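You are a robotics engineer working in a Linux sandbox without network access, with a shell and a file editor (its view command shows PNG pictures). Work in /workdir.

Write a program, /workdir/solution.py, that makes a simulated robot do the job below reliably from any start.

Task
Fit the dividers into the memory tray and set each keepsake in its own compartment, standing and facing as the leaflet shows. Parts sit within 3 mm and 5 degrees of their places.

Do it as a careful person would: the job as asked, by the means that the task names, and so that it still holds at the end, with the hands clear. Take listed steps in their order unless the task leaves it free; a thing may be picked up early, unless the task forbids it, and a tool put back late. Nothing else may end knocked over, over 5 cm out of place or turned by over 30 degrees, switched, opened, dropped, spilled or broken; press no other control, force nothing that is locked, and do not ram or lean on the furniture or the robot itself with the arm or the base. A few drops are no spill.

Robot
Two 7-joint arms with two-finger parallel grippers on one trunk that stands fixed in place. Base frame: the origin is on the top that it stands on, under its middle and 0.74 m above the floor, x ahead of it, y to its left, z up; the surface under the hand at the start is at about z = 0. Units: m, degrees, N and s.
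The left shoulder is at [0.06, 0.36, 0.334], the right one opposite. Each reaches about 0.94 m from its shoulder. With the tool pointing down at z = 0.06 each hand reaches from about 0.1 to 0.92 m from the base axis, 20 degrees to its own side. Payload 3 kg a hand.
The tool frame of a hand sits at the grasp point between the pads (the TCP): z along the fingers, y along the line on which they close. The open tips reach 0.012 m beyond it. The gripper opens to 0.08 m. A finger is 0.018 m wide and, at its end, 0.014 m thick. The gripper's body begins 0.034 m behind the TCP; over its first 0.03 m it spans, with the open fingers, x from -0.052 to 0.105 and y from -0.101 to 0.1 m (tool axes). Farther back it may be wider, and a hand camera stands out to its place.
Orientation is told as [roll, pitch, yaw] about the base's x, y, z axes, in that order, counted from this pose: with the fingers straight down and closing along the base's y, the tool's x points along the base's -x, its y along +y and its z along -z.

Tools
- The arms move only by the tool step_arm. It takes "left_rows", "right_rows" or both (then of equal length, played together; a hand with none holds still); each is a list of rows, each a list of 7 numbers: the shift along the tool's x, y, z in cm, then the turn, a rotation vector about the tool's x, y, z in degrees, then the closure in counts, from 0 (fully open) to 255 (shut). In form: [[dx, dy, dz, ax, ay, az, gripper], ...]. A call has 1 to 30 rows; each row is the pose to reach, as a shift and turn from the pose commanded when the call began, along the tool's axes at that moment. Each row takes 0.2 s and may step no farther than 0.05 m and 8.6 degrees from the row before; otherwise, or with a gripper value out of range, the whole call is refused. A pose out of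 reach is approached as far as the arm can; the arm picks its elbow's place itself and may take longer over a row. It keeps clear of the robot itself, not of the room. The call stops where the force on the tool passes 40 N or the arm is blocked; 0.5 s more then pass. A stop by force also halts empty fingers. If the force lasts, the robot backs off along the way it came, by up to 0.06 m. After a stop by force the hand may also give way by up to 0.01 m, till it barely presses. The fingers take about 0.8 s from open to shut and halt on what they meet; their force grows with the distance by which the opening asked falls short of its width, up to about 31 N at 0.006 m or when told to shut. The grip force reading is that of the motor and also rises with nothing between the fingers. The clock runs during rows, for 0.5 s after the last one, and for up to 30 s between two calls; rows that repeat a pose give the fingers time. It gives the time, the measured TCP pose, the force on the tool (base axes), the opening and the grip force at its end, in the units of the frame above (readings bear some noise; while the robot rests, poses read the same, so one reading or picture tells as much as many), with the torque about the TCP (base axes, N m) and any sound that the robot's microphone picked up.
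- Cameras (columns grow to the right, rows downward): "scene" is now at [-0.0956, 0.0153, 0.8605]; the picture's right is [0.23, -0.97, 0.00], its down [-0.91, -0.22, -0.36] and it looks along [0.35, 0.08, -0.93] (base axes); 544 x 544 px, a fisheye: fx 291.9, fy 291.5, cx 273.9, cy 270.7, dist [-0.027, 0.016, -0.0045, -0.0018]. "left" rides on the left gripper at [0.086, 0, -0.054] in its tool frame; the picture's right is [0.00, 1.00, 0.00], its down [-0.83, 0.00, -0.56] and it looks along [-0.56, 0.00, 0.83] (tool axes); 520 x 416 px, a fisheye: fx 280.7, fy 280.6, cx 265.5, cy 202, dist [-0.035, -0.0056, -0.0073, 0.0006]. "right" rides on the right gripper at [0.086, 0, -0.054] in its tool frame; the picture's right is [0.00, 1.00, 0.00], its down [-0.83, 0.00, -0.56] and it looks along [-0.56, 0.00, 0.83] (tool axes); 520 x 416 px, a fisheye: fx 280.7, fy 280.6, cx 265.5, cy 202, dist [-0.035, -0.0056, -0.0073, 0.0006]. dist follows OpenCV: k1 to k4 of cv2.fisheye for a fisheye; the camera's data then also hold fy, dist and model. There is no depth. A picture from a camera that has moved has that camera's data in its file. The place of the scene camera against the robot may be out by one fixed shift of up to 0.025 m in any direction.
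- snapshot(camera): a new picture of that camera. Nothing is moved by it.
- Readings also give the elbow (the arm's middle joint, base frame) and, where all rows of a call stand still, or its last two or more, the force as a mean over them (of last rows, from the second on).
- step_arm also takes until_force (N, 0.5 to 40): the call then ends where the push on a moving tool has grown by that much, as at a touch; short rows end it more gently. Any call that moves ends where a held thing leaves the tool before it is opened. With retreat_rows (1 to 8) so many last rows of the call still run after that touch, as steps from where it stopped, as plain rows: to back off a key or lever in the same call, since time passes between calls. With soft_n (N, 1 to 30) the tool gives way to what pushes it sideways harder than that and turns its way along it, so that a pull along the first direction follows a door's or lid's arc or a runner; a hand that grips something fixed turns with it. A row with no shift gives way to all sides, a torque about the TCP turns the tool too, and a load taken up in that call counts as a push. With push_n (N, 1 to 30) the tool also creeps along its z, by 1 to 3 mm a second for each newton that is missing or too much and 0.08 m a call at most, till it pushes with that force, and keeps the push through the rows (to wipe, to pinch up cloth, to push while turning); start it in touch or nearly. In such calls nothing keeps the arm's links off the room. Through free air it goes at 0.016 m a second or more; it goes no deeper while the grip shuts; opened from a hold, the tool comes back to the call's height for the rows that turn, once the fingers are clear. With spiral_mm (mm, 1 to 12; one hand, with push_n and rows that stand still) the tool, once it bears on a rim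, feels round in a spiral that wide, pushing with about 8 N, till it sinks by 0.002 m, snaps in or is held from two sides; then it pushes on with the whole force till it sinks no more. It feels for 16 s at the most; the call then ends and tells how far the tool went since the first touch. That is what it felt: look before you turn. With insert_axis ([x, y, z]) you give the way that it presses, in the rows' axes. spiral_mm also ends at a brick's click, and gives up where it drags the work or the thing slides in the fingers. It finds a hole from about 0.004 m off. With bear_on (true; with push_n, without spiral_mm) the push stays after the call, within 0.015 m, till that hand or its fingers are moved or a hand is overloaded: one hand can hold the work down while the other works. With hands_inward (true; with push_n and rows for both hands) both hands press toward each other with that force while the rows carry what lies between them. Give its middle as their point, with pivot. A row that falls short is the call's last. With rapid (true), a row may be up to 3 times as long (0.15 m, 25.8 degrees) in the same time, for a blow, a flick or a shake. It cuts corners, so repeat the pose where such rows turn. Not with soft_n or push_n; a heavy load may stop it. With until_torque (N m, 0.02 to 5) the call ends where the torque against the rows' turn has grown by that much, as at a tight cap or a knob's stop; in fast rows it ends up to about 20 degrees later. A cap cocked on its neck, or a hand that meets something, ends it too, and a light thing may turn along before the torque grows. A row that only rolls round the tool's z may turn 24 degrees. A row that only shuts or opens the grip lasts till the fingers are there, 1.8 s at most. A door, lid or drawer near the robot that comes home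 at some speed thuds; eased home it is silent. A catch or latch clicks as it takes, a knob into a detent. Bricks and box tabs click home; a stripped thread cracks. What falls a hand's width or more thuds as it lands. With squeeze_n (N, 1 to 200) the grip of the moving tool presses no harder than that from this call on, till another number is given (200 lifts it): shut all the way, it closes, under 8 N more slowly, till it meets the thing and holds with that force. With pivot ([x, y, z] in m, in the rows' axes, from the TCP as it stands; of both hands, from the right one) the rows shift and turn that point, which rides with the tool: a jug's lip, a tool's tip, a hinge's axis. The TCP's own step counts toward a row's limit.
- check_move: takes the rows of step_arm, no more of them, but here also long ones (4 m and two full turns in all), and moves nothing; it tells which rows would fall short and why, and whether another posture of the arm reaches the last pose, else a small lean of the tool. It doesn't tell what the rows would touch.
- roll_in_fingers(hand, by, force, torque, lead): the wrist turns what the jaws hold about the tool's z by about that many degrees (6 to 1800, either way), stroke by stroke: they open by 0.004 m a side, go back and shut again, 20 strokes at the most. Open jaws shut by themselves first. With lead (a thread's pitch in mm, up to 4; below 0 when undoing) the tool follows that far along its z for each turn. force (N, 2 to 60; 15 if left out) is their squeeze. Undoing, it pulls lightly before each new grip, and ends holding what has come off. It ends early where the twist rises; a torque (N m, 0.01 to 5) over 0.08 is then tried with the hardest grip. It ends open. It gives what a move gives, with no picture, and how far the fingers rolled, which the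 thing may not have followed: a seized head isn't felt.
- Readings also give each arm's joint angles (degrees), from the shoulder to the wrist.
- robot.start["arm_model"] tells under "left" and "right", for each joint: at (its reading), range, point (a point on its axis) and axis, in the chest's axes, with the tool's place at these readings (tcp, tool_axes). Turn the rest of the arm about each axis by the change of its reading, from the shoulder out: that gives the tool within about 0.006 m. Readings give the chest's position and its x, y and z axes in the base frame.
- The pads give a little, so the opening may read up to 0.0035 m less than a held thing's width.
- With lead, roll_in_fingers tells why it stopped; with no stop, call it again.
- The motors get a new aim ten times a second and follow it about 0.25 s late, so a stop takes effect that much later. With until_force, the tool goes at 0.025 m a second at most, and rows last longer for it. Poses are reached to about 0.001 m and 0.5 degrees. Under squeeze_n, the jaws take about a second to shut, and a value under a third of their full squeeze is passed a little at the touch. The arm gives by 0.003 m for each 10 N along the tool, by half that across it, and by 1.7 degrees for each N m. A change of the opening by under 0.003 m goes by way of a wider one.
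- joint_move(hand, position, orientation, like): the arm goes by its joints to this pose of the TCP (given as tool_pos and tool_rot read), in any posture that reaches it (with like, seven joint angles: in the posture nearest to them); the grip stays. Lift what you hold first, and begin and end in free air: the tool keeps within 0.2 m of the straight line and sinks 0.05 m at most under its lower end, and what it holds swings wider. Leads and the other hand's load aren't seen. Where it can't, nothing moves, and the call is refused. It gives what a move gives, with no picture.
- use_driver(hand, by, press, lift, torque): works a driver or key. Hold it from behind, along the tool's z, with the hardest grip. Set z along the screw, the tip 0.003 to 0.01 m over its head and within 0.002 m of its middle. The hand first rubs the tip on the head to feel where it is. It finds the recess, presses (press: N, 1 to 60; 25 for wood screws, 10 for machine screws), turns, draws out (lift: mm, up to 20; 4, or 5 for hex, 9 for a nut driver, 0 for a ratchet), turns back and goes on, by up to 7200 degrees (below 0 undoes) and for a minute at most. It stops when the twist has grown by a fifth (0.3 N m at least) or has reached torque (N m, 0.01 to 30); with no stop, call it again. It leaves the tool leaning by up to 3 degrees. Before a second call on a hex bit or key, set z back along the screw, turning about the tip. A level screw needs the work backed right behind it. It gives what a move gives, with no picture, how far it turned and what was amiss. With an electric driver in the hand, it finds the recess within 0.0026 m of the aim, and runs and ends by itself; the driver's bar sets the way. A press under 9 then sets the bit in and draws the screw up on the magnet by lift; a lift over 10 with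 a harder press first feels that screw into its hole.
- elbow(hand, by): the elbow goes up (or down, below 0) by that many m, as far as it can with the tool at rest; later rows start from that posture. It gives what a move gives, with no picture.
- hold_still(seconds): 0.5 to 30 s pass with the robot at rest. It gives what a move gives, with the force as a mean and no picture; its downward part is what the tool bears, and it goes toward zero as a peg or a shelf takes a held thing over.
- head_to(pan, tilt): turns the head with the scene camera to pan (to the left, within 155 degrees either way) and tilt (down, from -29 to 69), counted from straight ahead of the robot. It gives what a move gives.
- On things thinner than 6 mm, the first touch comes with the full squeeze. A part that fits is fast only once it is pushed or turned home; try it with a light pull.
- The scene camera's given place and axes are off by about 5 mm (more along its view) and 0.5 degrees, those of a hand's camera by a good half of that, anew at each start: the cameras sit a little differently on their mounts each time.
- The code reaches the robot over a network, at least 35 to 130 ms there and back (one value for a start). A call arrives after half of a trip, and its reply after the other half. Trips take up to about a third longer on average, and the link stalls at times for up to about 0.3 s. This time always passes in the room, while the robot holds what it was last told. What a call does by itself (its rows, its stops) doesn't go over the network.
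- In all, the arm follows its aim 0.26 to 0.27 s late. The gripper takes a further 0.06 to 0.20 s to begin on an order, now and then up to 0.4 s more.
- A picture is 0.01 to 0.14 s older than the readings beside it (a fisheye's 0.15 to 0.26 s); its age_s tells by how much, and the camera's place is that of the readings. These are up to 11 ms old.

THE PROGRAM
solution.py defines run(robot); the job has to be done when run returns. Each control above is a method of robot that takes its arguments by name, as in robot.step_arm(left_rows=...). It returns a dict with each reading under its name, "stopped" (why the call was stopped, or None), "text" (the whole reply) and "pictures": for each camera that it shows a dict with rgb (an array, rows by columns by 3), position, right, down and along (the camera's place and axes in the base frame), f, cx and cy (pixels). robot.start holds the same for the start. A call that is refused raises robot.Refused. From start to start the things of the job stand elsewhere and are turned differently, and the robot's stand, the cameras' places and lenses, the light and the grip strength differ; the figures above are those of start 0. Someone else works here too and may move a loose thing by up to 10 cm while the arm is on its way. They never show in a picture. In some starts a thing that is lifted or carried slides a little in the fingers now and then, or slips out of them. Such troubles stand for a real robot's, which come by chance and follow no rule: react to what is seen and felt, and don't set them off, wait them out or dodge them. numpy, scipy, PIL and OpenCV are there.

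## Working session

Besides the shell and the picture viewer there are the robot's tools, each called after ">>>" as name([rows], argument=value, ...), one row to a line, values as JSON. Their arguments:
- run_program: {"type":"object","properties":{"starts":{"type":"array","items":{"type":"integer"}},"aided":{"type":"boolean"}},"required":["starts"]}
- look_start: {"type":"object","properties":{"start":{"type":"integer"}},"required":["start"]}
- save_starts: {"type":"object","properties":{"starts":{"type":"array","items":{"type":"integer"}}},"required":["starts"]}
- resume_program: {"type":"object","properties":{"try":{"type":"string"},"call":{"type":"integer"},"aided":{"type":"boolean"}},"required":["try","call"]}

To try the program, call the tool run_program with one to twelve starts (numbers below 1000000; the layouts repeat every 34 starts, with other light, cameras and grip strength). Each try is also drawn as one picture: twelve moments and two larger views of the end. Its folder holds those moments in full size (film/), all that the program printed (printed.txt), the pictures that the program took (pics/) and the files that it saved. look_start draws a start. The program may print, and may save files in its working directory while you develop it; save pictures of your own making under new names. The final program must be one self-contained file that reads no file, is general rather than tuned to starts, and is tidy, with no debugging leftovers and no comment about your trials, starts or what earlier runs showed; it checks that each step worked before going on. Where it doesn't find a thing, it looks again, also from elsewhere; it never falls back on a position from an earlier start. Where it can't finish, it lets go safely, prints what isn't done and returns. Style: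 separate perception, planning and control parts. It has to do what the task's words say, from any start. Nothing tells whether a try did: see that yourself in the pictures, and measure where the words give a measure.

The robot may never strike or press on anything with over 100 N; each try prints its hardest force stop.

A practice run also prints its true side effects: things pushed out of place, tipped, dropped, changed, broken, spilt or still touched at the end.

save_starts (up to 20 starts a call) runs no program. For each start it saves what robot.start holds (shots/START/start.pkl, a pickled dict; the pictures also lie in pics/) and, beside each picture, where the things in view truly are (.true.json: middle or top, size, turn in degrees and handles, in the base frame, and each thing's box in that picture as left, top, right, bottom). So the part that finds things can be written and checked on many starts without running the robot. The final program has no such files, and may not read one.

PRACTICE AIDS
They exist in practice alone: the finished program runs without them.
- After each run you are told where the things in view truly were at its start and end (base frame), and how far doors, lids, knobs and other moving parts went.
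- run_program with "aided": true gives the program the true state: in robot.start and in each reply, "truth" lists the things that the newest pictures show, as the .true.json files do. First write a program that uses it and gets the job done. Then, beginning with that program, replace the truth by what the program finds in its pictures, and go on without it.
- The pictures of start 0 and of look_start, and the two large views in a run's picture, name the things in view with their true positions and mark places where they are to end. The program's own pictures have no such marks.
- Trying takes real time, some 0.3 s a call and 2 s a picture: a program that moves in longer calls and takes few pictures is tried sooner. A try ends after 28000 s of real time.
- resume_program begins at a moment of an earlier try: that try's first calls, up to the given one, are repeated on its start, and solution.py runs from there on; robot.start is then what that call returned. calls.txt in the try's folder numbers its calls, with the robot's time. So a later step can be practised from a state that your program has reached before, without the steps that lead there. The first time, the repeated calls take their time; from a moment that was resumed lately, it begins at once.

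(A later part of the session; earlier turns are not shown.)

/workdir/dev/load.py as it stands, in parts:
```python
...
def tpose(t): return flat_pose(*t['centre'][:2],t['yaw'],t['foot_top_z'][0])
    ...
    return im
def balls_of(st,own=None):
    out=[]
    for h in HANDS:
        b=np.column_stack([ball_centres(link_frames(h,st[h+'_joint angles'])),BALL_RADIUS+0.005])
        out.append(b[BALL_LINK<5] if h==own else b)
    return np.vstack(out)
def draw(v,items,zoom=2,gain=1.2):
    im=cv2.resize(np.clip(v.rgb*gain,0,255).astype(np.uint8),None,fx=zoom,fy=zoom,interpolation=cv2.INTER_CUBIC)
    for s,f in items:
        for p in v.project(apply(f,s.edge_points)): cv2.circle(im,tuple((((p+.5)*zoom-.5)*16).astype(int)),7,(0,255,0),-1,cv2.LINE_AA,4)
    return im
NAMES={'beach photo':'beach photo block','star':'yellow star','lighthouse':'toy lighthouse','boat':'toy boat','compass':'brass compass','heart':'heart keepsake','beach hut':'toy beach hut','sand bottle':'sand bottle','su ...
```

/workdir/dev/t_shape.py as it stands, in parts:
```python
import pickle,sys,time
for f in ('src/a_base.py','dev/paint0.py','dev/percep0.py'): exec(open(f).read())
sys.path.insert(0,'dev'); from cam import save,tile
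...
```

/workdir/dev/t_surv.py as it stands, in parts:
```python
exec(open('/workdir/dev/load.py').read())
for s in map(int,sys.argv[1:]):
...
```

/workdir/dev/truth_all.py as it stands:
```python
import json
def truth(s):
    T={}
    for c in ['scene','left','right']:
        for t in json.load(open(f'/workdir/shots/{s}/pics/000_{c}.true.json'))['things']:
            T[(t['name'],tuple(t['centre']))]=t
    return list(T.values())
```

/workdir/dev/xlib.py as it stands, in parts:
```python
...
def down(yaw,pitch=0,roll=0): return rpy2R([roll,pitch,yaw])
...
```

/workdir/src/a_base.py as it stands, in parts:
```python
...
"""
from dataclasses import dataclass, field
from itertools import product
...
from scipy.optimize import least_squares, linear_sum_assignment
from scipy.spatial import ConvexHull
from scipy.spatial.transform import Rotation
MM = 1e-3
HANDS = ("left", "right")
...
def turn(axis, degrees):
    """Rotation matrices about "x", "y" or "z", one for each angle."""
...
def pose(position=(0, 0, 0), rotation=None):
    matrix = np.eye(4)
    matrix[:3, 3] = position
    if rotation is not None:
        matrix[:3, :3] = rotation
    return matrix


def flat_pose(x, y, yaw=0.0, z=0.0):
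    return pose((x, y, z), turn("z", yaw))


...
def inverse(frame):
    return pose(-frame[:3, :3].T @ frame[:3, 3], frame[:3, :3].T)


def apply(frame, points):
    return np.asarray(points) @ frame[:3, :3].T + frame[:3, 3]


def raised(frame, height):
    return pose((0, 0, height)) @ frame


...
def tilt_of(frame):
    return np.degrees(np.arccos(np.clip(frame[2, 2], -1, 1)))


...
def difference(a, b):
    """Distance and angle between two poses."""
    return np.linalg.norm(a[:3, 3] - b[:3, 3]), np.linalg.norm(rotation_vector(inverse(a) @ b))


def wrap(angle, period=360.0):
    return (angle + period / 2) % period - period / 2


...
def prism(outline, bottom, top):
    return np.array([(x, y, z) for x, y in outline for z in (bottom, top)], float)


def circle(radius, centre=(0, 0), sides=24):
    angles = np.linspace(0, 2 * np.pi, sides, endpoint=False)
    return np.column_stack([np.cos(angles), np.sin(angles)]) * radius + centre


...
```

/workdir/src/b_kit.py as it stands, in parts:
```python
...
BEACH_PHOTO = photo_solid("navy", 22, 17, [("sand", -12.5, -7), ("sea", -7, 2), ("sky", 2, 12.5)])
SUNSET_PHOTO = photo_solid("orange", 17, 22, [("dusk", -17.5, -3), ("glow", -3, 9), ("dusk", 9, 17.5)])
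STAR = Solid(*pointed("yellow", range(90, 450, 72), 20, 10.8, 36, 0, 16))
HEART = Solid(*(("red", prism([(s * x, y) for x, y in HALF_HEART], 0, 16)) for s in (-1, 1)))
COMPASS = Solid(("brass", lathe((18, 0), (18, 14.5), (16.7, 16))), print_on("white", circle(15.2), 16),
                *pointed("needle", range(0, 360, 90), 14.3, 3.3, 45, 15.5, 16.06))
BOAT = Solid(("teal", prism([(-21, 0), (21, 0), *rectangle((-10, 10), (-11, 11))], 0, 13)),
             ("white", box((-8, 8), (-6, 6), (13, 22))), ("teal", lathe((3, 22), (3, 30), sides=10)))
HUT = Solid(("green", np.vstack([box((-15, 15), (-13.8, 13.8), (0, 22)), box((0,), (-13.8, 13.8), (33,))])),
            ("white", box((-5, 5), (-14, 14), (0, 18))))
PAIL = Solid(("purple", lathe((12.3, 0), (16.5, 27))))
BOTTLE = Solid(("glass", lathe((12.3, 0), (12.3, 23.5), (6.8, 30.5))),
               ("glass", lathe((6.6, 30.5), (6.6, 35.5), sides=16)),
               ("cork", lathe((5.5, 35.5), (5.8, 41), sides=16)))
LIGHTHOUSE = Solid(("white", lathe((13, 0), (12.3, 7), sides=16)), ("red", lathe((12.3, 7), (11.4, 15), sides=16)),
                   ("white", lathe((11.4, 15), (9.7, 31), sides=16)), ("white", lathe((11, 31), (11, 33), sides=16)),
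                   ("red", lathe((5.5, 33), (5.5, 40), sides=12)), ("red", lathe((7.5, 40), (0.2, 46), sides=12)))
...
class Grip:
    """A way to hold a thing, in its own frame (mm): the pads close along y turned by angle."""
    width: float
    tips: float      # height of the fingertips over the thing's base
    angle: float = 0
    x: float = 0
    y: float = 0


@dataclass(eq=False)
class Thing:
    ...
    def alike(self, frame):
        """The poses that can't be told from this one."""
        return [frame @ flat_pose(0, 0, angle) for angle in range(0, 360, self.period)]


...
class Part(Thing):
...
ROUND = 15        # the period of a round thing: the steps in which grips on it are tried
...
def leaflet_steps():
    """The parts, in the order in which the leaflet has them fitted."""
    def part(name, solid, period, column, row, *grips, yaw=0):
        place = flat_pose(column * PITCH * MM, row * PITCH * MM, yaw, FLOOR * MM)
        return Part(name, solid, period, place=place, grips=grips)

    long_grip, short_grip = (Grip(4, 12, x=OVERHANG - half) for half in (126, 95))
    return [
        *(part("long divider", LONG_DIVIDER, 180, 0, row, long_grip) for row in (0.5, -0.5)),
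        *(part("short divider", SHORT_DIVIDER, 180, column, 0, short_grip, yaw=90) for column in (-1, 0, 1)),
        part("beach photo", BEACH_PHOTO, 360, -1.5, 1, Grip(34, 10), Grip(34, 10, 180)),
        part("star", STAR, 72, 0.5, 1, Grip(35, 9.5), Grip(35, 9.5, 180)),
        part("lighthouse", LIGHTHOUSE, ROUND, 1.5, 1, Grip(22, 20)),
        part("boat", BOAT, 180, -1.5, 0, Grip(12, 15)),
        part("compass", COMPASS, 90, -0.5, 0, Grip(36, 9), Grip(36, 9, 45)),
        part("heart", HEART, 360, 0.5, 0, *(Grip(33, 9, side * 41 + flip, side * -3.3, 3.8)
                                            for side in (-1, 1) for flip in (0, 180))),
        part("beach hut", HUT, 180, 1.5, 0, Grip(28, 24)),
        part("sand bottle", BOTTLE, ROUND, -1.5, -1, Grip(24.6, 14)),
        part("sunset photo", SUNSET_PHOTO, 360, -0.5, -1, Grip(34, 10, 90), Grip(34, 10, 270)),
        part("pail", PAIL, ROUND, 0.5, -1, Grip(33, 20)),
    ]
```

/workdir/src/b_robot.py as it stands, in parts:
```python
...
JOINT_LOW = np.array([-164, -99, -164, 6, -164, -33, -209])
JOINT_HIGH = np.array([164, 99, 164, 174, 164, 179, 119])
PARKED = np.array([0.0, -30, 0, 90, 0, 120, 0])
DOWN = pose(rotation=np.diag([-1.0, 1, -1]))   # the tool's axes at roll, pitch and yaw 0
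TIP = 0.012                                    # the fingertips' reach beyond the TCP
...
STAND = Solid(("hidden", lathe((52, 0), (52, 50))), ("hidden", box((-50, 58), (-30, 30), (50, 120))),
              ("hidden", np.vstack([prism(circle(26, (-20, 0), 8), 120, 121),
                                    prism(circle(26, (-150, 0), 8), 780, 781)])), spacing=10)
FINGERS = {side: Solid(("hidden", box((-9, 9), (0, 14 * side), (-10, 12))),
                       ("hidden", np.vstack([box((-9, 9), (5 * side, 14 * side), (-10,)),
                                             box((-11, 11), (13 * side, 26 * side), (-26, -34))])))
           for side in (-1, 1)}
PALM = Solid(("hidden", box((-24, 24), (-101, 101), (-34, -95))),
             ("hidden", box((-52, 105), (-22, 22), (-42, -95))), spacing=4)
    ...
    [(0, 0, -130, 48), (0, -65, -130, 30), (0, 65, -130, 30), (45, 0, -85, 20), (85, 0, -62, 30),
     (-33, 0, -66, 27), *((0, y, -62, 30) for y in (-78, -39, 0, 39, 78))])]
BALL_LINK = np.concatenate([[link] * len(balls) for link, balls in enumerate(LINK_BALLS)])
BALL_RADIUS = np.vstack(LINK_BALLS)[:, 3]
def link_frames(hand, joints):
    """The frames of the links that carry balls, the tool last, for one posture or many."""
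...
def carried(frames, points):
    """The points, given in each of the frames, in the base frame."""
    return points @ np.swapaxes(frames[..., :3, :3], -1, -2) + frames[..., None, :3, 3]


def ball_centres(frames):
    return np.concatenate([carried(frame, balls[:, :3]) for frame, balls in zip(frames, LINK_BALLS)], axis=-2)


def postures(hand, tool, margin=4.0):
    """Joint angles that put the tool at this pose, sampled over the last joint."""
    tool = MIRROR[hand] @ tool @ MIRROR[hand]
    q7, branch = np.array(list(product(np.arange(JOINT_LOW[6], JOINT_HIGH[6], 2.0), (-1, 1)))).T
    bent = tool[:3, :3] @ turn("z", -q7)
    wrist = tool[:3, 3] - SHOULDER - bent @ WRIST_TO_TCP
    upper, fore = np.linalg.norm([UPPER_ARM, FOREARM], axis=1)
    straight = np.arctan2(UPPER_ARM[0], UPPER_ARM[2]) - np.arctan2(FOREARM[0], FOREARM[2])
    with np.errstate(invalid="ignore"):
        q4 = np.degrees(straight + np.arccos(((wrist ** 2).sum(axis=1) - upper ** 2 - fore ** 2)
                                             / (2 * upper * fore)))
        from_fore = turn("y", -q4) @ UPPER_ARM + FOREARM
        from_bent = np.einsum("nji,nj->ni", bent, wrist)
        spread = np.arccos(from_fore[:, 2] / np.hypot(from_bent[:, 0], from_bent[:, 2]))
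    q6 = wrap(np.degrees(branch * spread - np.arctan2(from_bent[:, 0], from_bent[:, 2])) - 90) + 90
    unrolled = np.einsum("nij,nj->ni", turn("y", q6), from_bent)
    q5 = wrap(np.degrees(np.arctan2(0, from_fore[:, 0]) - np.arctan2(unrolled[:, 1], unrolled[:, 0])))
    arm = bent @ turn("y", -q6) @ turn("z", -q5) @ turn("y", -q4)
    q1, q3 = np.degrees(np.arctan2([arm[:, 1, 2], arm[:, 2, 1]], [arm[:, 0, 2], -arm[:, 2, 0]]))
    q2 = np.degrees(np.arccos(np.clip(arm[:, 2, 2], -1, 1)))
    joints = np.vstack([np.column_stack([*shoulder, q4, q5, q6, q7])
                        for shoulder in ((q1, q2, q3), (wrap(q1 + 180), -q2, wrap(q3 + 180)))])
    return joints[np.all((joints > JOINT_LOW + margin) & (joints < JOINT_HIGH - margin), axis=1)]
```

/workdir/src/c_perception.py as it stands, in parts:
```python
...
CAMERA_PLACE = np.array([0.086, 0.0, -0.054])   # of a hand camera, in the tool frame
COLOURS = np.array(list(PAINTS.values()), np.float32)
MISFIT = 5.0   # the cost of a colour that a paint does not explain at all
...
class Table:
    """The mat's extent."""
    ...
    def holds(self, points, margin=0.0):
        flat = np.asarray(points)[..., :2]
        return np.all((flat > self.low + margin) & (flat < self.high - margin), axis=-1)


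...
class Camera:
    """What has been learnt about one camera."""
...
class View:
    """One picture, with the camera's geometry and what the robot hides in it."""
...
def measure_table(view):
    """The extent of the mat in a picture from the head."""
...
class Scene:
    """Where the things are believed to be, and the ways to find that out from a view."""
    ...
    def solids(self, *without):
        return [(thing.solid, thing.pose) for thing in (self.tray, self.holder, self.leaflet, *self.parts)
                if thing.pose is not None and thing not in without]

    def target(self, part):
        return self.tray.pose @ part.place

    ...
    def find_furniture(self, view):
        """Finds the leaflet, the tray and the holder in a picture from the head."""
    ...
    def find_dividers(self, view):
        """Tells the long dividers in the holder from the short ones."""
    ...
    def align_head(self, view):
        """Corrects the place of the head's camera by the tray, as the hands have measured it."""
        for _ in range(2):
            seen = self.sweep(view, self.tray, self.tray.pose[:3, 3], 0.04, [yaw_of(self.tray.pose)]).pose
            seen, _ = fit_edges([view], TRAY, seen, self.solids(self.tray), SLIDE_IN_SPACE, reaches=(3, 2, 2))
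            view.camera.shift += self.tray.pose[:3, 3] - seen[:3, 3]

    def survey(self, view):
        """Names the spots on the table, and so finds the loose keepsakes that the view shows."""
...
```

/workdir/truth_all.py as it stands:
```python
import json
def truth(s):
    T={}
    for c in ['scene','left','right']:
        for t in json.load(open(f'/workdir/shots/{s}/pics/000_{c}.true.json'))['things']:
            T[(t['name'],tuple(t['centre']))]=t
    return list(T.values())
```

```bash
cd /workdir; python - <<'E'
s=open('src/b_robot.py').read()
s=s.replace('''                                    prism(circle(26, (-150, 0), 8), 780, 781)])), spacing=10)
''','''                                    prism(circle(26, (-150, 0), 8), 780, 781)])),
              *(("hidden", prism([(x, side * 360 + s * y) for x, y in ((-95, 55), (-40, 95), (90, 95), (135, 40))
                                  for s in (-1, 1)], 0, 25)) for side in (-1, 1)), spacing=10)
''')
s=s.replace('''(-33, 0, -66, 27), *((0, y, -62, 30) for y in (-78, -39, 0, 39, 78))])]''','''(-33, 0, -66, 27), *((0, y, -62, 30) for y in (-78, -39, 0, 39, 78)), (0, -30, -18, 20), (0, 30, -18, 20)])]''')
s=s.replace('''def postures(hand''','''def body_balls(joints, looking=None):
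    """Centres and radii of balls that cover both arms, but for the hand that is looking."""
    return np.vstack([np.column_stack([ball_centres(link_frames(hand, joints[hand])), BALL_RADIUS + 0.012])
                      [(BALL_LINK < 5) | (hand != looking)] for hand in HANDS])


def postures(hand''')
open('src/b_robot.py','w').write(s)
s=open('dev/load.py').read()
a=s.index('def balls_of'); b=s.index('def draw')
s=s[:a]+"def balls_of(st,own=None): return body_balls({h:st[h+'_joint angles'] for h in HANDS},own)\n"+s[b:]
open('dev/load.py','w').write(s)
s=open('src/a_base.py').read()
s=s.replace('from scipy.spatial import ConvexHull','from scipy.sparse.csgraph import dijkstra\nfrom scipy.spatial import ConvexHull')
s=s.replace('''def wrap(angle''','''def nearest(frames, frame):
    return min(frames, key=lambda other: difference(other, frame)[1])


def wrap(angle''')
open('src/a_base.py','w').write(s)
E
cat > src/d_planning.py <<'E'


# ======================================================================================
# Planning
# ======================================================================================

HOVER = 0.075       # over a grip or a place: the hand's camera has it in the middle of its picture
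HEADROOM = 0.06     # all that lies on the table is lower than this
WALL_GAP = 0.14     # walls may stand this near to the mat
PICK_GAP, RELEASE_GAP = 0.008, 0.002   # between each open finger and the thing
JOINT_WEIGHT = np.array([1.5, 1.5, 1, 1, 0.7, 0.7, 0.3]) / 180
SELF_PAIRS = np.nonzero(BALL_LINK - BALL_LINK[:, None] >= 3)


def other(hand):
    return HANDS[1 - HANDS.index(hand)]


def effort(start, goal):
    return np.linalg.norm((goal - start) * JOINT_WEIGHT, axis=-1)


class Space:
    """The room that one arm has, with the other arm at rest and perhaps a load in the hand."""

    def __init__(self, scene, hand, other_joints=PARKED, load=None):
        self.scene, self.hand, self.load = scene, hand, load
        self.other = ball_centres(link_frames(other(hand), other_joints))

    def _gaps(self, centres, radii):
        """How far the balls are from the walls, the leaflet, the stand and the other arm."""
        low, high = self.scene.table.low - WALL_GAP, self.scene.table.high + WALL_GAP
        x, y = centres[..., 0], centres[..., 1]
        between = ((centres ** 2).sum(axis=-1, keepdims=True) + (self.other ** 2).sum(axis=-1)
                   - 2 * centres @ self.other.T)
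        gaps = [high[0] - x, high[1] - y, y - low[1], STAND.distance(centres) - 0.005,
                (np.sqrt(between.clip(0)) - BALL_RADIUS).min(axis=-1) - 0.01]
        if self.scene.leaflet.pose is not None:
            gaps.append(LEAFLET.distance(apply(inverse(self.scene.leaflet.pose), centres)) - 0.015)
        return (np.min(gaps, axis=0) - radii).min(axis=-1)

    def clearance(self, joints, travelling=False):
        """The least gap in each posture. A travelling hand must also keep above the table's things."""
        frames = link_frames(self.hand, joints)
        centres, (first, second) = ball_centres(frames), SELF_PAIRS
        moving, high = BALL_LINK > 1, (BALL_LINK > 1) & (travelling | (BALL_LINK < 6))
        gaps = [self._gaps(centres[:, moving], BALL_RADIUS[moving]),
                (centres[:, high, 2] - BALL_RADIUS[high]).min(axis=1) - HEADROOM,
                (np.linalg.norm(centres[:, first] - centres[:, second], axis=-1)
                 - BALL_RADIUS[first] - BALL_RADIUS[second]).min(axis=1)]
        if travelling:
            points = carried(frames[-1], np.array([(0, 0, TIP)]) if self.load is None else self.load)
            own = np.linalg.norm(points[:, :, None] - centres[:, None, BALL_LINK < 4], axis=-1)
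            gaps += [self._gaps(points, 0.0), points[..., 2].min(axis=1) - HEADROOM,
                     (own - BALL_RADIUS[BALL_LINK < 4]).min(axis=(1, 2)) - 0.01]
            if self.load is not None:
                gaps.append(-frames[-1][:, 2, 2] - 0.4)
        return np.min(gaps, axis=0)

    def options(self, tool, travelling=False):
        """Clear postures for a pose of the tool, and how awkward each is."""
        joints = postures(self.hand, tool)
        room = np.minimum(joints - JOINT_LOW, JOINT_HIGH - joints)
        costs = (3 * np.exp(-room / 12).sum(axis=1) + (np.abs(joints[:, [2, 4]]) / 110).sum(axis=1) ** 2
                 + np.maximum(np.abs(joints[:, 0]) - 90, 0) / 45 + np.exp((35 - joints[:, 3]) / 12))
        best = np.argsort(costs)[:120]
        if not len(best):
            return joints, costs
        gap = self.clearance(joints[best], travelling)
        return joints[best][gap > 0], (costs[best] + 1.5 * np.exp(-gap / 0.015))[gap > 0]

    def approach(self, tool):
        """The cost and the posture of hovering over a pose that can then be reached straight down."""
        low, low_costs = self.options(tool)
        high, high_costs = self.options(raised(tool, HOVER)) if len(low) else (low, low_costs)
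        if len(high):
            change = np.abs(low[:, None] - high).max(axis=-1)
            costs = np.where(change < 40, (low_costs[:, None] + high_costs) / 2 + change / 60, np.inf).min(axis=0)
            return costs.min(), high[costs.argmin()]
        return np.inf, None

    def path(self, start, goal):
        """Postures between which the joints can move evenly, from start to goal; None if there are none."""
        least = min(0, *self.clearance(np.array([start, goal]), travelling=True)) - 1e-6

        def free(a, b):
            steps = np.linspace(a, b, 2 + int(np.abs(b - a).max() / 3))
            return self.clearance(steps, travelling=True).min() >= least

        if free(start, goal):
            return [goal]
        random = np.random.default_rng(0)
        nodes = random.uniform([-150, -80, -60, 50, -30, -15, -200], [150, 60, 60, 165, 30, 15, 110], (500, 7))
        nodes[:, 5] += 180 - nodes[:, 1] - nodes[:, 3]
        nodes[:200] = np.linspace(start, goal, 200) + random.normal(0, 16, (200, 7))
        nodes = nodes[np.all((nodes > JOINT_LOW + 8) & (nodes < JOINT_HIGH - 8), axis=1)]
        nodes = np.vstack([start, goal, nodes[self.clearance(nodes, travelling=True) > 0.01]])
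        lengths = effort(nodes[:, None], nodes) ** 1.3 + 0.15
        known_free = set()
        for _ in range(500):
            distance, previous = dijkstra(lengths, indices=1, return_predecessors=True)
            if np.isinf(distance[0]):
                break
            route = [0]
            while route[-1] != 1:
                route.append(previous[route[-1]])
            for edge in zip(route, route[1:]):
                if edge not in known_free and not free(*nodes[list(edge)]):
                    lengths[edge] = lengths[edge[::-1]] = 0
                    break
                known_free.add(edge)
            else:
                return list(nodes[route[1:]])
        return None


def hand_gap(tool, opening, obstacles):
    """How far the fingers and the palm are from the table and from (solid, pose) pairs."""
    pieces = [(PALM, tool), *((finger, tool @ pose((0, side * opening / 2, 0))) for side, finger in FINGERS.items())]
    gap = min(apply(frame, piece.corners)[:, 2].min() for piece, frame in pieces)
    for (piece, frame), (solid, place) in product(pieces, obstacles):
        relative = inverse(place) @ frame
        if np.linalg.norm(apply(relative, piece.centre) - solid.centre) < piece.radius + solid.radius:
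            gap = min(gap, solid.distance(apply(relative, piece.edge_points)).min(),
                      piece.distance(apply(inverse(relative), solid.edge_points)).min())
    return gap


def hold_of(grip, lean=0):
    """The tool's pose in the frame of the thing that it holds."""
    return flat_pose(grip.x * MM, grip.y * MM, grip.angle, grip.tips * MM + TIP) @ DOWN @ pose(rotation=turn("y", lean))


def viewpoint(point, distance, yaw, lean=0):
    """A pose of the tool from which its camera looks at a point."""
    axes = turn("z", yaw) @ DOWN[:3, :3] @ turn("y", lean)
    return pose(point - axes @ (CAMERA_PLACE + distance * CAMERA_AXIS), axes)


@dataclass
class Stop:
    """One end of a transfer: the thing's pose there, and the posture that hovers over it."""
    cost: float
    frame: np.ndarray
    joints: np.ndarray
    opening: float
    lift: float = 0.0    # how far over its place the thing is let go, for the fingers to have room


@dataclass
class Transfer:
    cost: float
    hand: str
    grip: Grip
    hold: np.ndarray
    pick: Stop
    place: Stop
    final: bool = True


class Planner:
    """Chooses the hand, the grip and the postures for moving a part."""

    def __init__(self, scene):
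        self.scene = scene
        self.refused = []    # (hand, tool pose) that the robot would not reach

    def _approach(self, hand, tool):
        if any(hand == which and np.all(np.less(difference(tool, frame), (0.02, 12))) for which, frame in self.refused):
            return np.inf, None
        return Space(self.scene, hand).approach(tool)

    def pick_stop(self, part, hand, grip, hold, frame):
        cost, joints = self._approach(hand, frame @ hold)
        if joints is not None:
            for gap in (PICK_GAP, PICK_GAP / 2):
                opening = grip.width * MM + 2 * gap
                room = hand_gap(frame @ hold, opening, self.scene.solids(part))
                if room > 1.5 * MM:
                    return Stop(cost + PICK_GAP / gap + np.exp(-room / 0.004), frame, joints, opening)
        return None

    def place_stop(self, part, hand, grip, hold, frame):
        cost, joints = self._approach(hand, frame @ hold)
        if joints is not None:
            opening = grip.width * MM + 2 * RELEASE_GAP
            lift, room = self.release_lift(part, frame @ hold, opening)
            if lift is not None:
                return Stop(cost + lift / 0.003 + np.exp(-room / 0.003), frame, joints, opening, lift)
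        return None

    def release_lift(self, part, tool, opening):
        """How far the tool must stay over a pose for the fingers to open there, and their room then."""
        lift, obstacles = 0.0, self.scene.solids(part)
        while lift < 0.022:
            room = hand_gap(raised(tool, lift), opening, obstacles)
            if room > 1.0 * MM:
                return lift, room
            lift += max(1.05 * MM - room, 1.0 * MM)
        return None, 0.0

    def transfer(self, part, origin, destinations, lean=0):
        """The best way to move the part from one pose to any of some others, or None."""
        transfers = []
        for hand, grip in product(HANDS, part.grips):
            hold = hold_of(grip, lean)
            picks = [stop for frame in part.alike(origin) if (stop := self.pick_stop(part, hand, grip, hold, frame))]
            places = [stop for frame in (destinations if picks else ())
                      if (stop := self.place_stop(part, hand, grip, hold, frame))]
            transfers += [Transfer(pick.cost + place.cost + effort(pick.joints, place.joints),
                                   hand, grip, hold, pick, place) for pick, place in product(picks, places)]
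        return min(transfers, key=lambda transfer: transfer.cost, default=None)

    def free_spots(self, part):
        """Places on the table with room round them, the handiest first."""
        points = np.array(list(product(np.arange(0.14, 0.56, 0.04), np.arange(-0.4, 0.41, 0.04), [0.01])))
        room = np.min([solid.distance(apply(inverse(frame), points))
                       for solid, frame in [*self.scene.solids(part), (STAND, np.eye(4))]], axis=0)
        good = (room > part.solid.radius + 0.025) & self.scene.table.holds(points, 0.06)
        awkward = np.linalg.norm(points[:, :2] - (0.35, 0), axis=1) - 2 * np.minimum(room, part.solid.radius + 0.06)
        return points[good][np.argsort(awkward[good])]

    def next_move(self, part):
        """A transfer to the part's place or, failing that, to a spot from which there is one."""
        targets = part.alike(self.scene.target(part))
        direct = self.transfer(part, part.pose, targets)
        if direct and direct.cost < 14:
            return direct
        for spot, lean in product(self.free_spots(part)[::3][:6], (0, -20, 20, -35, 35)):
            frames = [flat_pose(*spot[:2], yaw) for yaw in range(0, 360, 30)]
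            staging = self.transfer(part, part.pose, frames, lean)
            if staging and self.transfer(part, staging.place.frame, targets):
                staging.final = False
                return staging if not direct or staging.cost < direct.cost - 3 else direct
        return direct

    def viewing(self, hand, tools, start):
        """The handiest of these poses of the tool with its posture, as (cost, pose, posture)."""
        best = np.inf, None, None
        for tool in tools:
            joints, costs = Space(self.scene, hand).options(tool, travelling=True)
            if len(joints):
                costs = costs + effort(start, joints)
                best = min(best, (costs.min(), tool, joints[costs.argmin()]), key=lambda option: option[0])
        return best
E
sed -i 's|^COLOURS = np.array(list(PAINTS.values()), np.float32)|CAMERA_AXIS = np.array([-0.56, 0.0, 0.83])\nCOLOURS = np.array(list(PAINTS.values()), np.float32)|' src/c_perception.py
cat > dev/t_plan.py <<'E'
exec(open('/workdir/dev/load.py').read())
def true_scene(s):
    st=pickle.load(open(f'shots/{s}/start.pkl','rb'))
    sc=Scene(); cam=Camera(); v=View(st['pictures']['scene'],cam,sc.table,balls_of(st))
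    sc.table=v.table=measure_table(v); T=truth(s)
    sc.tray.pose=tpose([x for x in T if x['name']=='memory tray'][0]); sc.align_head(v); sc.table=v.table=measure_table(v)
    sc.find_furniture(v); sc.find_dividers(v); sc.survey(v)
    sc.tray.pose=tpose([x for x in T if x['name']=='memory tray'][0])
    for p in sc.parts:
        tt=[x for x in T if x['name']==NAMES[p.name]]
        if tt and not p.is_divider: p.pose=tpose(tt[0])
    return sc
def cached_scene(s):
    f=f'/tmp/scene{s}.pkl'
    if not os.path.exists(f):
        sc=true_scene(s); pickle.dump((sc.table.low,sc.table.high,[t.pose for t in (sc.tray,sc.holder,sc.leaflet,*sc.parts)]),open(f,'wb'))
    lo,hi,P=pickle.load(open(f,'rb')); sc=Scene(); sc.table=Table(lo,hi)
    for t,p in zip((sc.tray,sc.holder,sc.leaflet,*sc.parts),P): t.pose=p
    return sc
if __name__=='__main__':
  for s in map(int,sys.argv[1:]):
    sc=cached_scene(s); pl=Planner(sc); out=[]; t0=time.time()
    for p in sc.parts:
        if p.pose is None: out.append('?'); continue
        for k in range(2):
            t=time.time(); m=pl.next_move(p); t=time.time()-t
            if m is None: out.append(f'[NONE {p.name} {p.pose[:2,3].round(2)}]'); break
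            load=apply(inverse(m.hold),p.solid.corners)
            a=Space(sc,m.hand).path(PARKED,m.pick.joints); b=Space(sc,m.hand,load=load).path(m.pick.joints,m.place.joints)
            out.append(f"{m.hand[0]}{m.cost:.0f}"+(f'^{m.place.lift*1000:.0f}' if m.place.lift and len(sys.argv)<4 else '')+('' if m.final else f'(stage {p.name} {p.pose[:2,3].round(2)} {tilt_of(m.hold@DOWN):.0f})')+('' if a and b and len(a)+len(b)==2 else f'<{a and len(a)},{b and len(b)}>'))
            p.pose=m.place.frame
            if m.final: break
        p.pose=sc.target(p); p.fitted=True
    print(s,*out,round(time.time()-t0),flush=True)
E
python dev/t_plan.py 0
```

```text
0 l5 l6<1,2> r4 l9<2,2> l5 l3(stage beach photo [ 0.51 -0.02] 20) r9^15<1,2> r9^16<1,2> r2 l8<1,2> r9^16 [NONE heart [ 0.09 -0.01]] l3^1 r3 rinf^15<2,2> r5^5 31
```

```bash
cd /workdir; python - <<'E'
s=open('src/b_kit.py').read()
s=s.replace('''    y: float = 0

''','''    y: float = 0
    cost: float = 0  # of a grip that is only second best

''',1)
a=s.index('        part("beach photo"'); 
s=s[:a]+'''        part("beach photo", BEACH_PHOTO, 360, -1.5, 1, Grip(34, 10), Grip(44, 10, 90, cost=0.5)),
        part("star", STAR, 72, 0.5, 1, Grip(35, 9.5, y=2.5)),
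        part("lighthouse", LIGHTHOUSE, ROUND, 1.5, 1, Grip(22, 20)),
        part("boat", BOAT, 180, -1.5, 0, Grip(12, 15), Grip(16, 15, 90, cost=1)),
        part("compass", COMPASS, 90, -0.5, 0, Grip(36, 9), Grip(36, 9, 30), Grip(36, 9, 60)),
        part("heart", HEART, 360, 0.5, 0, Grip(33, 9, 41, -3.3, 3.8), Grip(33, 9, -41, 3.3, 3.8),
             Grip(38, 9, 90, y=7, cost=1), Grip(33, 9, y=1, cost=2)),
        part("beach hut", HUT, 180, 1.5, 0, Grip(28, 24), Grip(30, 14, 90, cost=1)),
        part("sand bottle", BOTTLE, ROUND, -1.5, -1, Grip(24.6, 14)),
        part("sunset photo", SUNSET_PHOTO, 360, -0.5, -1, Grip(34, 10, 90), Grip(44, 10, cost=0.5)),
        part("pail", PAIL, ROUND, 0.5, -1, Grip(33, 20)),
    ]
'''
s=s.replace('''        return Part(name, solid, period, place=place, grips=grips)
''','''        if 180 % period:
            grips += tuple(replace(grip, angle=grip.angle + 180) for grip in grips)
        return Part(name, solid, period, place=place, grips=grips)
''')
open('src/b_kit.py','w').write(s)
s=open('src/a_base.py').read()
s=s.replace('from dataclasses import dataclass, field','from dataclasses import dataclass, field, replace')
open('src/a_base.py','w').write(s)
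s=open('src/d_planning.py').read()
s=s.replace('''            return costs.min(), high[costs.argmin()]
''','''            if np.isfinite(costs.min()):
                return costs.min(), high[costs.argmin()]
''')
s=s.replace('Transfer(pick.cost + place.cost + effort','Transfer(grip.cost + pick.cost + place.cost + effort')
s=s.replace('Stop(cost + lift / 0.003 + np','Stop(cost + lift / 0.008 + np')
s=s.replace('if direct and direct.cost < 14:','if direct and direct.cost < 12:')
s=s.replace('(0, -20, 20, -35, 35))','(0, -20, 20, -35, 35, -50, 50))')
open('src/d_planning.py','w').write(s)
E
python dev/t_plan.py $(seq 0 16) > /tmp/a.txt & python dev/t_plan.py $(seq 17 33) > /tmp/b.txt; wait; cat /tmp/a.txt /tmp/b.txt
```

```text
Still running in the background as job /tmp/bash_jobs.1000/511e852f25a7 (pid 2233).
```

```bash
cd /workdir; cat /tmp/a.txt /tmp/b.txt; grep -h -i -m3 "stop" runs/00*/printed.txt | head; python - <<'E'
import pickle
L=pickle.load(open('/workdir/runs/008_start0/log.pkl','rb'))
print(L[0]['state']['text']); print({k:v for k,v in L[0]['pic'].items() if k!='rgb'})
E
```

```text
0 l5 l6<1,2> r4 l9<2,2> l5 l3(stage beach photo [ 0.51 -0.02] 20) r6 r5<1,2> r2 l8<1,2> r6 [NONE heart [ 0.09 -0.01]] l3 r3 l3(stage sunset photo [ 0.04 -0.18] 20) r9<1,2> r4 38
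1 l5 l5 l9(stage short divider [0.26 0.49] 0)<1,2> r2 l11<1,2> l6 l4(stage beach photo [ 0.1  -0.02] 20) r5 r6 r4 r2 r5 r5 r3 r2 r6 l2(stage pail [ 0.06 -0.18] 20) r3 34
2 [NONE long divider [0.48 0.48]] l7<1,3> l9(stage short divider [0.31 0.5 ] 0)<2,4> r3 l6 l5 r5 l2(stage star [ 0.14 -0.21] 20) l5 r2 r5 r5 r6 r3 r3 r6 r4 26
3 l4 r3 r5<1,2> r3 r3 l7 l5 l3 r4 l5 l5 l4(stage beach hut [ 0.08 -0.2 ] 20) r3 l5(stage sand bottle [ 0.09 -0.06] 20) r3 r5 l4 35
4 l4 l4 l9 l9<2,2> l10 l5 r7 r5 l2 l3(stage compass [ 0.09 -0.21] 20) r5 r5 r3 r3 r5 l9<1,2> 29
5 [NONE long divider [0.49 0.51]] l7<1,3> l9<1,3> l5 l5 r7<1,3> r5 r2 r3 r5 [NONE heart [0.17 0.31]] r3 r3 l3(stage sunset photo [ 0.02 -0.1 ] 20) r5 r4 31
6 l9<1,3> l10<1,2> l8(stage short divider [0.27 0.54] 0)<1,2> l8<1,2> [NONE short divider [0.23 0.53]] [NONE short divider [0.19 0.52]] r7 r5 l4 r3 r5 r6 l12<1,4> r8 r6 r9 25
7 l4 l5 l10 l13<2,5> l10 l6 r5 r5 r3(stage boat [0.53 0.03] 20)<1,2> r2 r5 r5 r3 l4 r6 l2(stage pail [ 0.22 -0.18] 0) r3 39
8 l3 r3 r3 r3 r3 l4 r5 l2 r3 l5 l6 r4 l3 l9<1,2> l4 23
9 l5 r4 r5<1,2> l11<1,2> l8(stage short divider [0.35 0.42] 0)<2,3> l8<1,2> l9(stage beach photo [ 0.1  -0.21] 35)<1,2> l6 r5 l5 l3 r5 l10<1,2> r3 r4 r6 r4<1,2> 32
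10 r4 r4 r3 r3 r4 l4(stage beach photo [ 0.14 -0.2 ] 20) r5 l4(stage star [ 0.18 -0.34] 20)<1,2> r5 l2 r7<2,2> l5(stage compass [ 0.22 -0.44] 20) r5 l5 l3 l3 r8 r8 41
11 l6<1,2> l6<1,3> l7(stage short divider [0.35 0.47] 0)<2,2> r6<1,2> l6 l5 r5 r5 r3 r2 r5 r5 l4 r4<1,2> [NONE sunset photo [0.09 0.  ]] r4 27
12 l4 l4 l8(stage short divider [0.24 0.56] 0)<1,3> r4 l9 l5 r5 l6 r3 r7 r5 r5 r3 r2 r6 r5<1,2> 27
13 l5 l7<1,2> l8(stage short divider [0.23 0.55] 0)<1,3> l7<1,2> l10<1,2> l8 r5 r5 r3 l8 r5 r5 l9(stage beach hut [0.16 0.24] 20)<1,2> r3 r3 r6 r3 27
17 l4 l6<1,2> l9<2,3> l5 l4 r6 l5 r3 r7 r4 r5 l3 r8<1,2> l3(stage sunset photo [0.53 0.08] 20)<1,2> r6 l6 27
18 r4 r3 r3 r3 r3 l9<1,2> l5 l2 l3 r5 l5 r4 r3 l6 l5 25
19 l7<1,2> l10<1,3> l8(stage short divider [0.26 0.55] 0)<1,3> r2<1,2> l8(stage short divider [0.22 0.55] 0)<1,3> r2<1,2> l10 l8<1,2> r7<1,2> r2 r4 r5 r3(stage heart [0.13 0.21] 20) r5 l4 r3 r9<1,2> r3 25
20 l4 l5 l9 l12<1,4> l10 l5 r5 r3 r2 r6 r3(stage heart [ 0.58 -0.07] 20)<1,2> r5 r8 r3 r5 l10 27
21 l5 l5 r3 r4 l12<1,4> r5 l6 r3 r2 r5 l10<1,2> l9 r2 r6 r4<1,2> 29
22 r3 r2 r3 r3 r3 l7<2,1> l7<1,2> l3 l2 r5 l8 l5 l4 l7 r4 23
23 l5 r3 r4 r3 r3 l4(stage beach photo [ 0.07 -0.19] 20)<1,2> r7 l7 r3 r3 r5 r5 r3 r4 l6 r3 28
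24 l5 l5 [NONE short divider [0.25 0.46]] l9<1,2> l8<2,2> l7 l5 r2 r2 r6 r5 r3 r3 r6 l5 30
25 r6<1,2> l4 r4 r7<1,2> l8 r6 l5 r7(stage lighthouse [ 0.17 -0.54] 20)<1,2> l2 r5 r12 r11 r11 r5 r7(stage sunset photo [ 0.26 -0.53] 0) l5 r2(stage pail [ 0.53 -0.42] 0) l3 38
26 r3 r3 [NONE short divider [0.23 0.33]] r3 r3 r8<2,2> l6 l2 r6(stage boat [ 0.55 -0.25] 50)<2,2> r5 l6 l5 l4 r3 l8<1,2> l4 30
27 r4 r3 r4 r3 r3 l6 l7<2,2> l3 r9 r6 l5 l6 r8(stage sand bottle [ 0.19 -0.47] 20)<1,2> l3 l6 l5<1,2> 35
28 l4 l6<1,2> r3 r4 l6 r5 l5 l2 l4(stage boat [ 0.1  -0.24] 20) r3 r5 l6 r3 r2 r5 l5 30
29 l7<1,3> l8<1,3> l13<1,2> l9<1,2> l5 l7 r5<1,2> r2 r2<1,2> r5 l7 r3 l3(stage sand bottle [ 0.11 -0.06] 20) r3 r5 r3 30
30 l4 r3 r3 r3 r4 l6 l5 l2 l4 l6 l6 r3 r3 l7 r4 28
['stopped', 'text', 't', 'left_tool_pos', 'left_tool_rot', 'left_force', 'left_moment', 'left_grip_width', 'left_grasp_force', 'left_joint angles', 'left_elbow', 'right_tool_pos', 'right_tool_rot', 'right_force', 'right_moment', 'right_grip_width', 'right_grasp_force', 'right_joint angles', 'right_elbow', 'chest position', 'chest axes', 'head pan, tilt', 'truth', 'pictures', 'arm_model']
STOP stopped in row 1 (left hand): the force on the tool changed by as much as was asked; the commanded pose now lies on the row's line, as far along as the tool got
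right [0.045, -0.185, 0.02] [0. 0. 0.] 0.51 {'stopped': None, 'right hand would fall short': 'row 1 (row 1: joint 2, 4 at its end (1 is at the shoulder); short by 0.251 m and 0.0 degrees; no clear posture reaches the last pose from here; it does with the tool turned by [-30.0, 0.0, 0.0] degrees about the base axes)', 'truth': [{'name': 'memory tray', 'centre': [0.322, 0.126, 0.017], 'size': [0.27, 0.208, 0.034], 'yaw': -90.0, 'tilt': 0, 'foot_top_z': [0.0, 0.034]}, {'name': 'long divider', 'centre': [0.416, 0.465, 0.018], 'size': [0.252, 0.004, 0.024], 'yaw': -61.0, 'tilt': 0, 'foot_top_z': [0.006, 0.03]}, {'name': 'long divider', 'centre': [0.452, 0.486, 0.018], 'size': [0.252, 0.004, 0.024], 'yaw': -61.0, 'tilt': 0, 'foot_top_z': [0.006, 0.03]}, {'name': 'short divider', 'centre': [0.306, 0.404, 0.018], 'size': [0.19, 0.004, 0.024], 'yaw': -61.0, 'tilt': 0, 'foot_top_z': [0.006, 0.03]}, {'name': 'short divider', 'centre': [0.343, 0.424, 0.018], 'size': [0.19, 0.004, 0.024], 'yaw': -61.0, 'tilt': 0, 'foot_top_z': [0.006, 0.03]}, {'name': 'short divider', 'centre': [0.379, 0.445, 0.018], 'size': [0.19, 0.004, 0.024], 'yaw': -61.0, 'tilt': 0, 'foot_top_z': [0.006, 0.03]}, {'name': 'beach photo block', 'centre': [0.51, -0.023, 0.009], 'size': [0.044, 0.034, 0.017], 'yaw': 32.0, 'tilt': 0, 'foot_top_z': [0.0, 0.017]}, {'name': 'yellow star', 'centre': [0.535, -0.155, 0.008], 'size': [0.038, 0.036, 0.016], 'yaw': -66.0, 'tilt': 0, 'foot_top_z': [0.0, 0.016]}, {'name': 'toy lighthouse', 'centre': [0.491, 0.121, 0.023], 'size': [0.026, 0.026, 0.046], 'yaw': 137.0, 'tilt': 0, 'foot_top_z': [0.0, 0.046]}, {'name': 'toy boat', 'centre': [0.278, -0.289, 0.015], 'size': [0.042, 0.022, 0.03], 'yaw': 113.0, 'tilt': 0, 'foot_top_z': [0.0, 0.03]}, {'name': 'brass compass', 'centre': [0.328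, -0.093, 0.008], 'size': [0.036, 0.036, 0.016], 'yaw': -16.0, 'tilt': 0, 'foot_top_z': [0.0, 0.016]}, {'name': 'toy beach hut', 'centre': [0.285, -0.197, 0.017], 'size': [0.03, 0.028, 0.033], 'yaw': -138.0, 'tilt': 0, 'foot_top_z': [0.0, 0.033]}, {'name': 'sand bottle', 'centre': [0.102, 0.152, 0.021], 'size': [0.025, 0.025, 0.041], 'yaw': -15.0, 'tilt': 0, 'foot_top_z': [0.0, 0.041]}, {'name': 'sunset photo block', 'centre': [0.045, -0.185, 0.009], 'size': [0.034, 0.044, 0.017], 'yaw': -150.0, 'tilt': 0, 'foot_top_z': [0.0, 0.017]}, {'name': 'toy pail', 'centre': [0.156, 0.018, 0.014], 'size': [0.033, 0.033, 0.027], 'yaw': -79.0, 'tilt': 0, 'foot_top_z': [0.0, 0.027]}, {'name': 'tray leaflet', 'centre': [0.675, 0.107, 0.133], 'size': [0.42, 0.193, 0.265], 'yaw': -94.0, 'tilt': 0, 'foot_top_z': [0.0, 0.265]}], 'pictures': {}} right hand would fall short: row 1 (row 1: joint 2, 4 at its end (1 is at the shoulder); short by 0.251 m and 0.0 degrees; no clear posture reaches the last pose from here; it does with the tool turned by [-30.0, 0.0, 0.0] degrees about the base axes)
right [0.045, -0.185, 0.02] [ 0.  0. 60.] 0.4 {'stopped': None, 'right hand would fall short': 'row 1 (row 1: joint 2, 4 at its end (1 is at the shoulder); short by 0.251 m and 28.0 degrees; no clear posture reaches the last pose from here; it does with the tool turned by [-29.0, -8.0, 0.0] degrees about the base axes)', 'truth': [{'name': 'memory tray', 'centre': [0.322, 0.126, 0.017], 'size': [0.27, 0.208, 0.034], 'yaw': -90.0, 'tilt': 0, 'foot_top_z': [0.0, 0.034]}, {'name': 'long divider', 'centre': [0.416, 0.465, 0.018], 'size': [0.252, 0.004, 0.024], 'yaw': -61.0, 'tilt': 0, 'foot_top_z': [0.006, 0.03]}, {'name': 'long divider', 'centre': [0.452, 0.486, 0.018], 'size': [0.252, 0.004, 0.024], 'yaw':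 -61.0, 'tilt': 0, 'foot_top_z': [0.006, 0.03]}, {'name': 'short divider', 'centre': [0.306, 0.404, 0.018], 'size': [0.19, 0.004, 0.024], 'yaw': -61.0, 'tilt': 0, 'foot_top_z': [0.006, 0.03]}, {'name': 'short divider', 'centre': [0.343, 0.424, 0.018], 'size': [0.19, 0.004, 0.024], 'yaw': -61.0, 'tilt': 0, 'foot_top_z': [0.006, 0.03]}, {'name': 'short divider', 'centre': [0.379, 0.445, 0.018], 'size': [0.19, 0.004, 0.024], 'yaw': -61.0, 'tilt': 0, 'foot_top_z': [0.006, 0.03]}, {'name': 'beach photo block', 'centre': [0.51, -0.023, 0.009], 'size': [0.044, 0.034, 0.017], 'yaw': 32.0, 'tilt': 0, 'foot_top_z': [0.0, 0.017]}, {'name': 'yellow star', 'centre': [0.535, -0.155, 0.008], 'size': [0.038, 0.036, 0.016], 'yaw': -66.0, 'tilt': 0, 'foot_top_z': [0.0, 0.016]}, {'name': 'toy lighthouse', 'centre': [0.491, 0.121, 0.023], 'size': [0.026, 0.026, 0.046], 'yaw': 137.0, 'tilt': 0, 'foot_top_z': [0.0, 0.046]}, {'name': 'toy boat', 'centre': [0.278, -0.289, 0.015], 'size': [0.042, 0.022, 0.03], 'yaw': 113.0, 'tilt': 0, 'foot_top_z': [0.0, 0.03]}, {'name': 'brass compass', 'centre': [0.328, -0.093, 0.008], 'size': [0.036, 0.036, 0.016], 'yaw': -16.0, 'tilt': 0, 'foot_top_z': [0.0, 0.016]}, {'name': 'toy beach hut', 'centre': [0.285, -0.197, 0.017], 'size': [0.03, 0.028, 0.033], 'yaw': -138.0, 'tilt': 0, 'foot_top_z': [0.0, 0.033]}, {'name': 'sand bottle', 'centre': [0.102, 0.152, 0.021], 'size': [0.025, 0.025, 0.041], 'yaw': -15.0, 'tilt': 0, 'foot_top_z': [0.0, 0.041]}, {'name': 'sunset photo block', 'centre': [0.045, -0.185, 0.009], 'size': [0.034, 0.044, 0.017], 'yaw': -150.0, 'tilt': 0, 'foot_top_z': [0.0, 0.017]}, {'name': 'toy pail', 'centre': [0.156, 0.018, 0.014], 'size': [0.033, 0.033, 0.027], 'yaw': -79.0, 'tilt': 0, 'foot_top_z': [0.0, 0.027]}, {'name': 'tray leaflet',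 'centre': [0.675, 0.107, 0.133], 'size': [0.42, 0.193, 0.265], 'yaw': -94.0, 'tilt': 0, 'foot_top_z': [0.0, 0.265]}], 'pictures': {}} right hand would fall short: row 1 (row 1: joint 2, 4 at its end (1 is at the shoulder); short by 0.251 m and 28.0 degrees; no clear posture reaches the last pose from here; it does with the tool turned by [-29.0, -8.0, 0.0] degrees about the base axes)
right [0.045, -0.185, 0.02] [  0.   0. 120.] 0.42 {'stopped': None, 'right hand would fall short': 'row 1 (row 1: joint 4 at its end (1 is at the shoulder); short by 0.256 m and 58.0 degrees; no clear posture reaches the last pose from here; it does with the tool turned by [-26.0, -15.0, 0.0] degrees about the base axes)', 'truth': [{'name': 'memory tray', 'centre': [0.322, 0.126, 0.017], 'size': [0.27, 0.208, 0.034], 'yaw': -90.0, 'tilt': 0, 'foot_top_z': [0.0, 0.034]}, {'name': 'long divider', 'centre': [0.416, 0.465, 0.018], 'size': [0.252, 0.004, 0.024], 'yaw': -61.0, 'tilt': 0, 'foot_top_z': [0.006, 0.03]}, {'name': 'long divider', 'centre': [0.452, 0.486, 0.018], 'size': [0.252, 0.004, 0.024], 'yaw': -61.0, 'tilt': 0, 'foot_top_z': [0.006, 0.03]}, {'name': 'short divider', 'centre': [0.306, 0.404, 0.018], 'size': [0.19, 0.004, 0.024], 'yaw': -61.0, 'tilt': 0, 'foot_top_z': [0.006, 0.03]}, {'name': 'short divider', 'centre': [0.343, 0.424, 0.018], 'size': [0.19, 0.004, 0.024], 'yaw': -61.0, 'tilt': 0, 'foot_top_z': [0.006, 0.03]}, {'name': 'short divider', 'centre': [0.379, 0.445, 0.018], 'size': [0.19, 0.004, 0.024], 'yaw': -61.0, 'tilt': 0, 'foot_top_z': [0.006, 0.03]}, {'name': 'beach photo block', 'centre': [0.51, -0.023, 0.009], 'size': [0.044, 0.034, 0.017], 'yaw': 32.0, 'tilt': 0, 'foot_top_z': [0.0, 0.017]}, {'name': 'yellow star', 'centre': [0.535, -0.155, 0.008], 'size': [0.038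, 0.036, 0.016], 'yaw': -66.0, 'tilt': 0, 'foot_top_z': [0.0, 0.016]}, {'name': 'toy lighthouse', 'centre': [0.491, 0.121, 0.023], 'size': [0.026, 0.026, 0.046], 'yaw': 137.0, 'tilt': 0, 'foot_top_z': [0.0, 0.046]}, {'name': 'toy boat', 'centre': [0.278, -0.289, 0.015], 'size': [0.042, 0.022, 0.03], 'yaw': 113.0, 'tilt': 0, 'foot_top_z': [0.0, 0.03]}, {'name': 'brass compass', 'centre': [0.328, -0.093, 0.008], 'size': [0.036, 0.036, 0.016], 'yaw': -16.0, 'tilt': 0, 'foot_top_z': [0.0, 0.016]}, {'name': 'toy beach hut', 'centre': [0.285, -0.197, 0.017], 'size': [0.03, 0.028, 0.033], 'yaw': -138.0, 'tilt': 0, 'foot_top_z': [0.0, 0.033]}, {'name': 'sand bottle', 'centre': [0.102, 0.152, 0.021], 'size': [0.025, 0.025, 0.041], 'yaw': -15.0, 'tilt': 0, 'foot_top_z': [0.0, 0.041]}, {'name': 'sunset photo block', 'centre': [0.045, -0.185, 0.009], 'size': [0.034, 0.044, 0.017], 'yaw': -150.0, 'tilt': 0, 'foot_top_z': [0.0, 0.017]}, {'name': 'toy pail', 'centre': [0.156, 0.018, 0.014], 'size': [0.033, 0.033, 0.027], 'yaw': -79.0, 'tilt': 0, 'foot_top_z': [0.0, 0.027]}, {'name': 'tray leaflet', 'centre': [0.675, 0.107, 0.133], 'size': [0.42, 0.193, 0.265], 'yaw': -94.0, 'tilt': 0, 'foot_top_z': [0.0, 0.265]}], 'pictures': {}} right hand would fall short: row 1 (row 1: joint 4 at its end (1 is at the shoulder); short by 0.256 m and 58.0 degrees; no clear posture reaches the last pose from here; it does with the tool turned by [-26.0, -15.0, 0.0] degrees about the base axes)
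t: 7.4
left_tool_pos: [0.42, 0.0802, 0.2998]
left_tool_rot: [-0.1, -0.1, 90.0]
left_force: [-0.6, 1.1, -0.5]
left_mean force: [-0.05, 0.07, 0.07]
left_moment: [-0.02, 0.04, -0.01]
left_grip_width: 0.0399
left_grasp_force: 0.0
left_joint angles: [-26.4, -28.1, 60.5, 137.3, 27.9, 60.5, 106.4]
left_elbow: [-0.0095, 0.2448, 0.6313]
right_tool_pos: [0.4199, -0.0667, 0.3904]
right_tool_rot: [0.1, -45.1, 90.0]
right_force: [0.3, -0.6, -0.3]
right_mean force: [0.14, -0.13, 0.06]
right_moment: [-0.05, -0.01, 0.01]
right_grip_width: 0.0799
right_grasp_force: 0.1
right_joint angles: [83.5, -42.1, -49.6, 149.1, 9.4, 33.0, -62.3]
right_elbow: [0.1028, -0.5418, 0.6056]
left joints allow a turn about the tool's z of: [330.0, -30.0]
chest position: [-0.0, 0.0, 0.3341]
chest axes: [[1.0, 0.0, 0.0], [0.0, 1.0, 0.0], [0.0, 0.0, 1.0]]
head pan, tilt: [13.4, 68.8]
{'position': array([ 0.419 , -0.165 ,  0.3678]), 'right': array([-1.    , -0.0014,  0.0018]), 'down': array([0.0014, 0.1861, 0.9825]), 'along': array([-0.0017,  0.9825, -0.1861]), 'f': 280.7, 'cx': 265.5, 'cy': 202.0, 'fy': 280.6, 'dist': array([-0.035 , -0.0056, -0.0073,  0.0006]), 'model': 'fisheye', 'age_s': 0.18}
```

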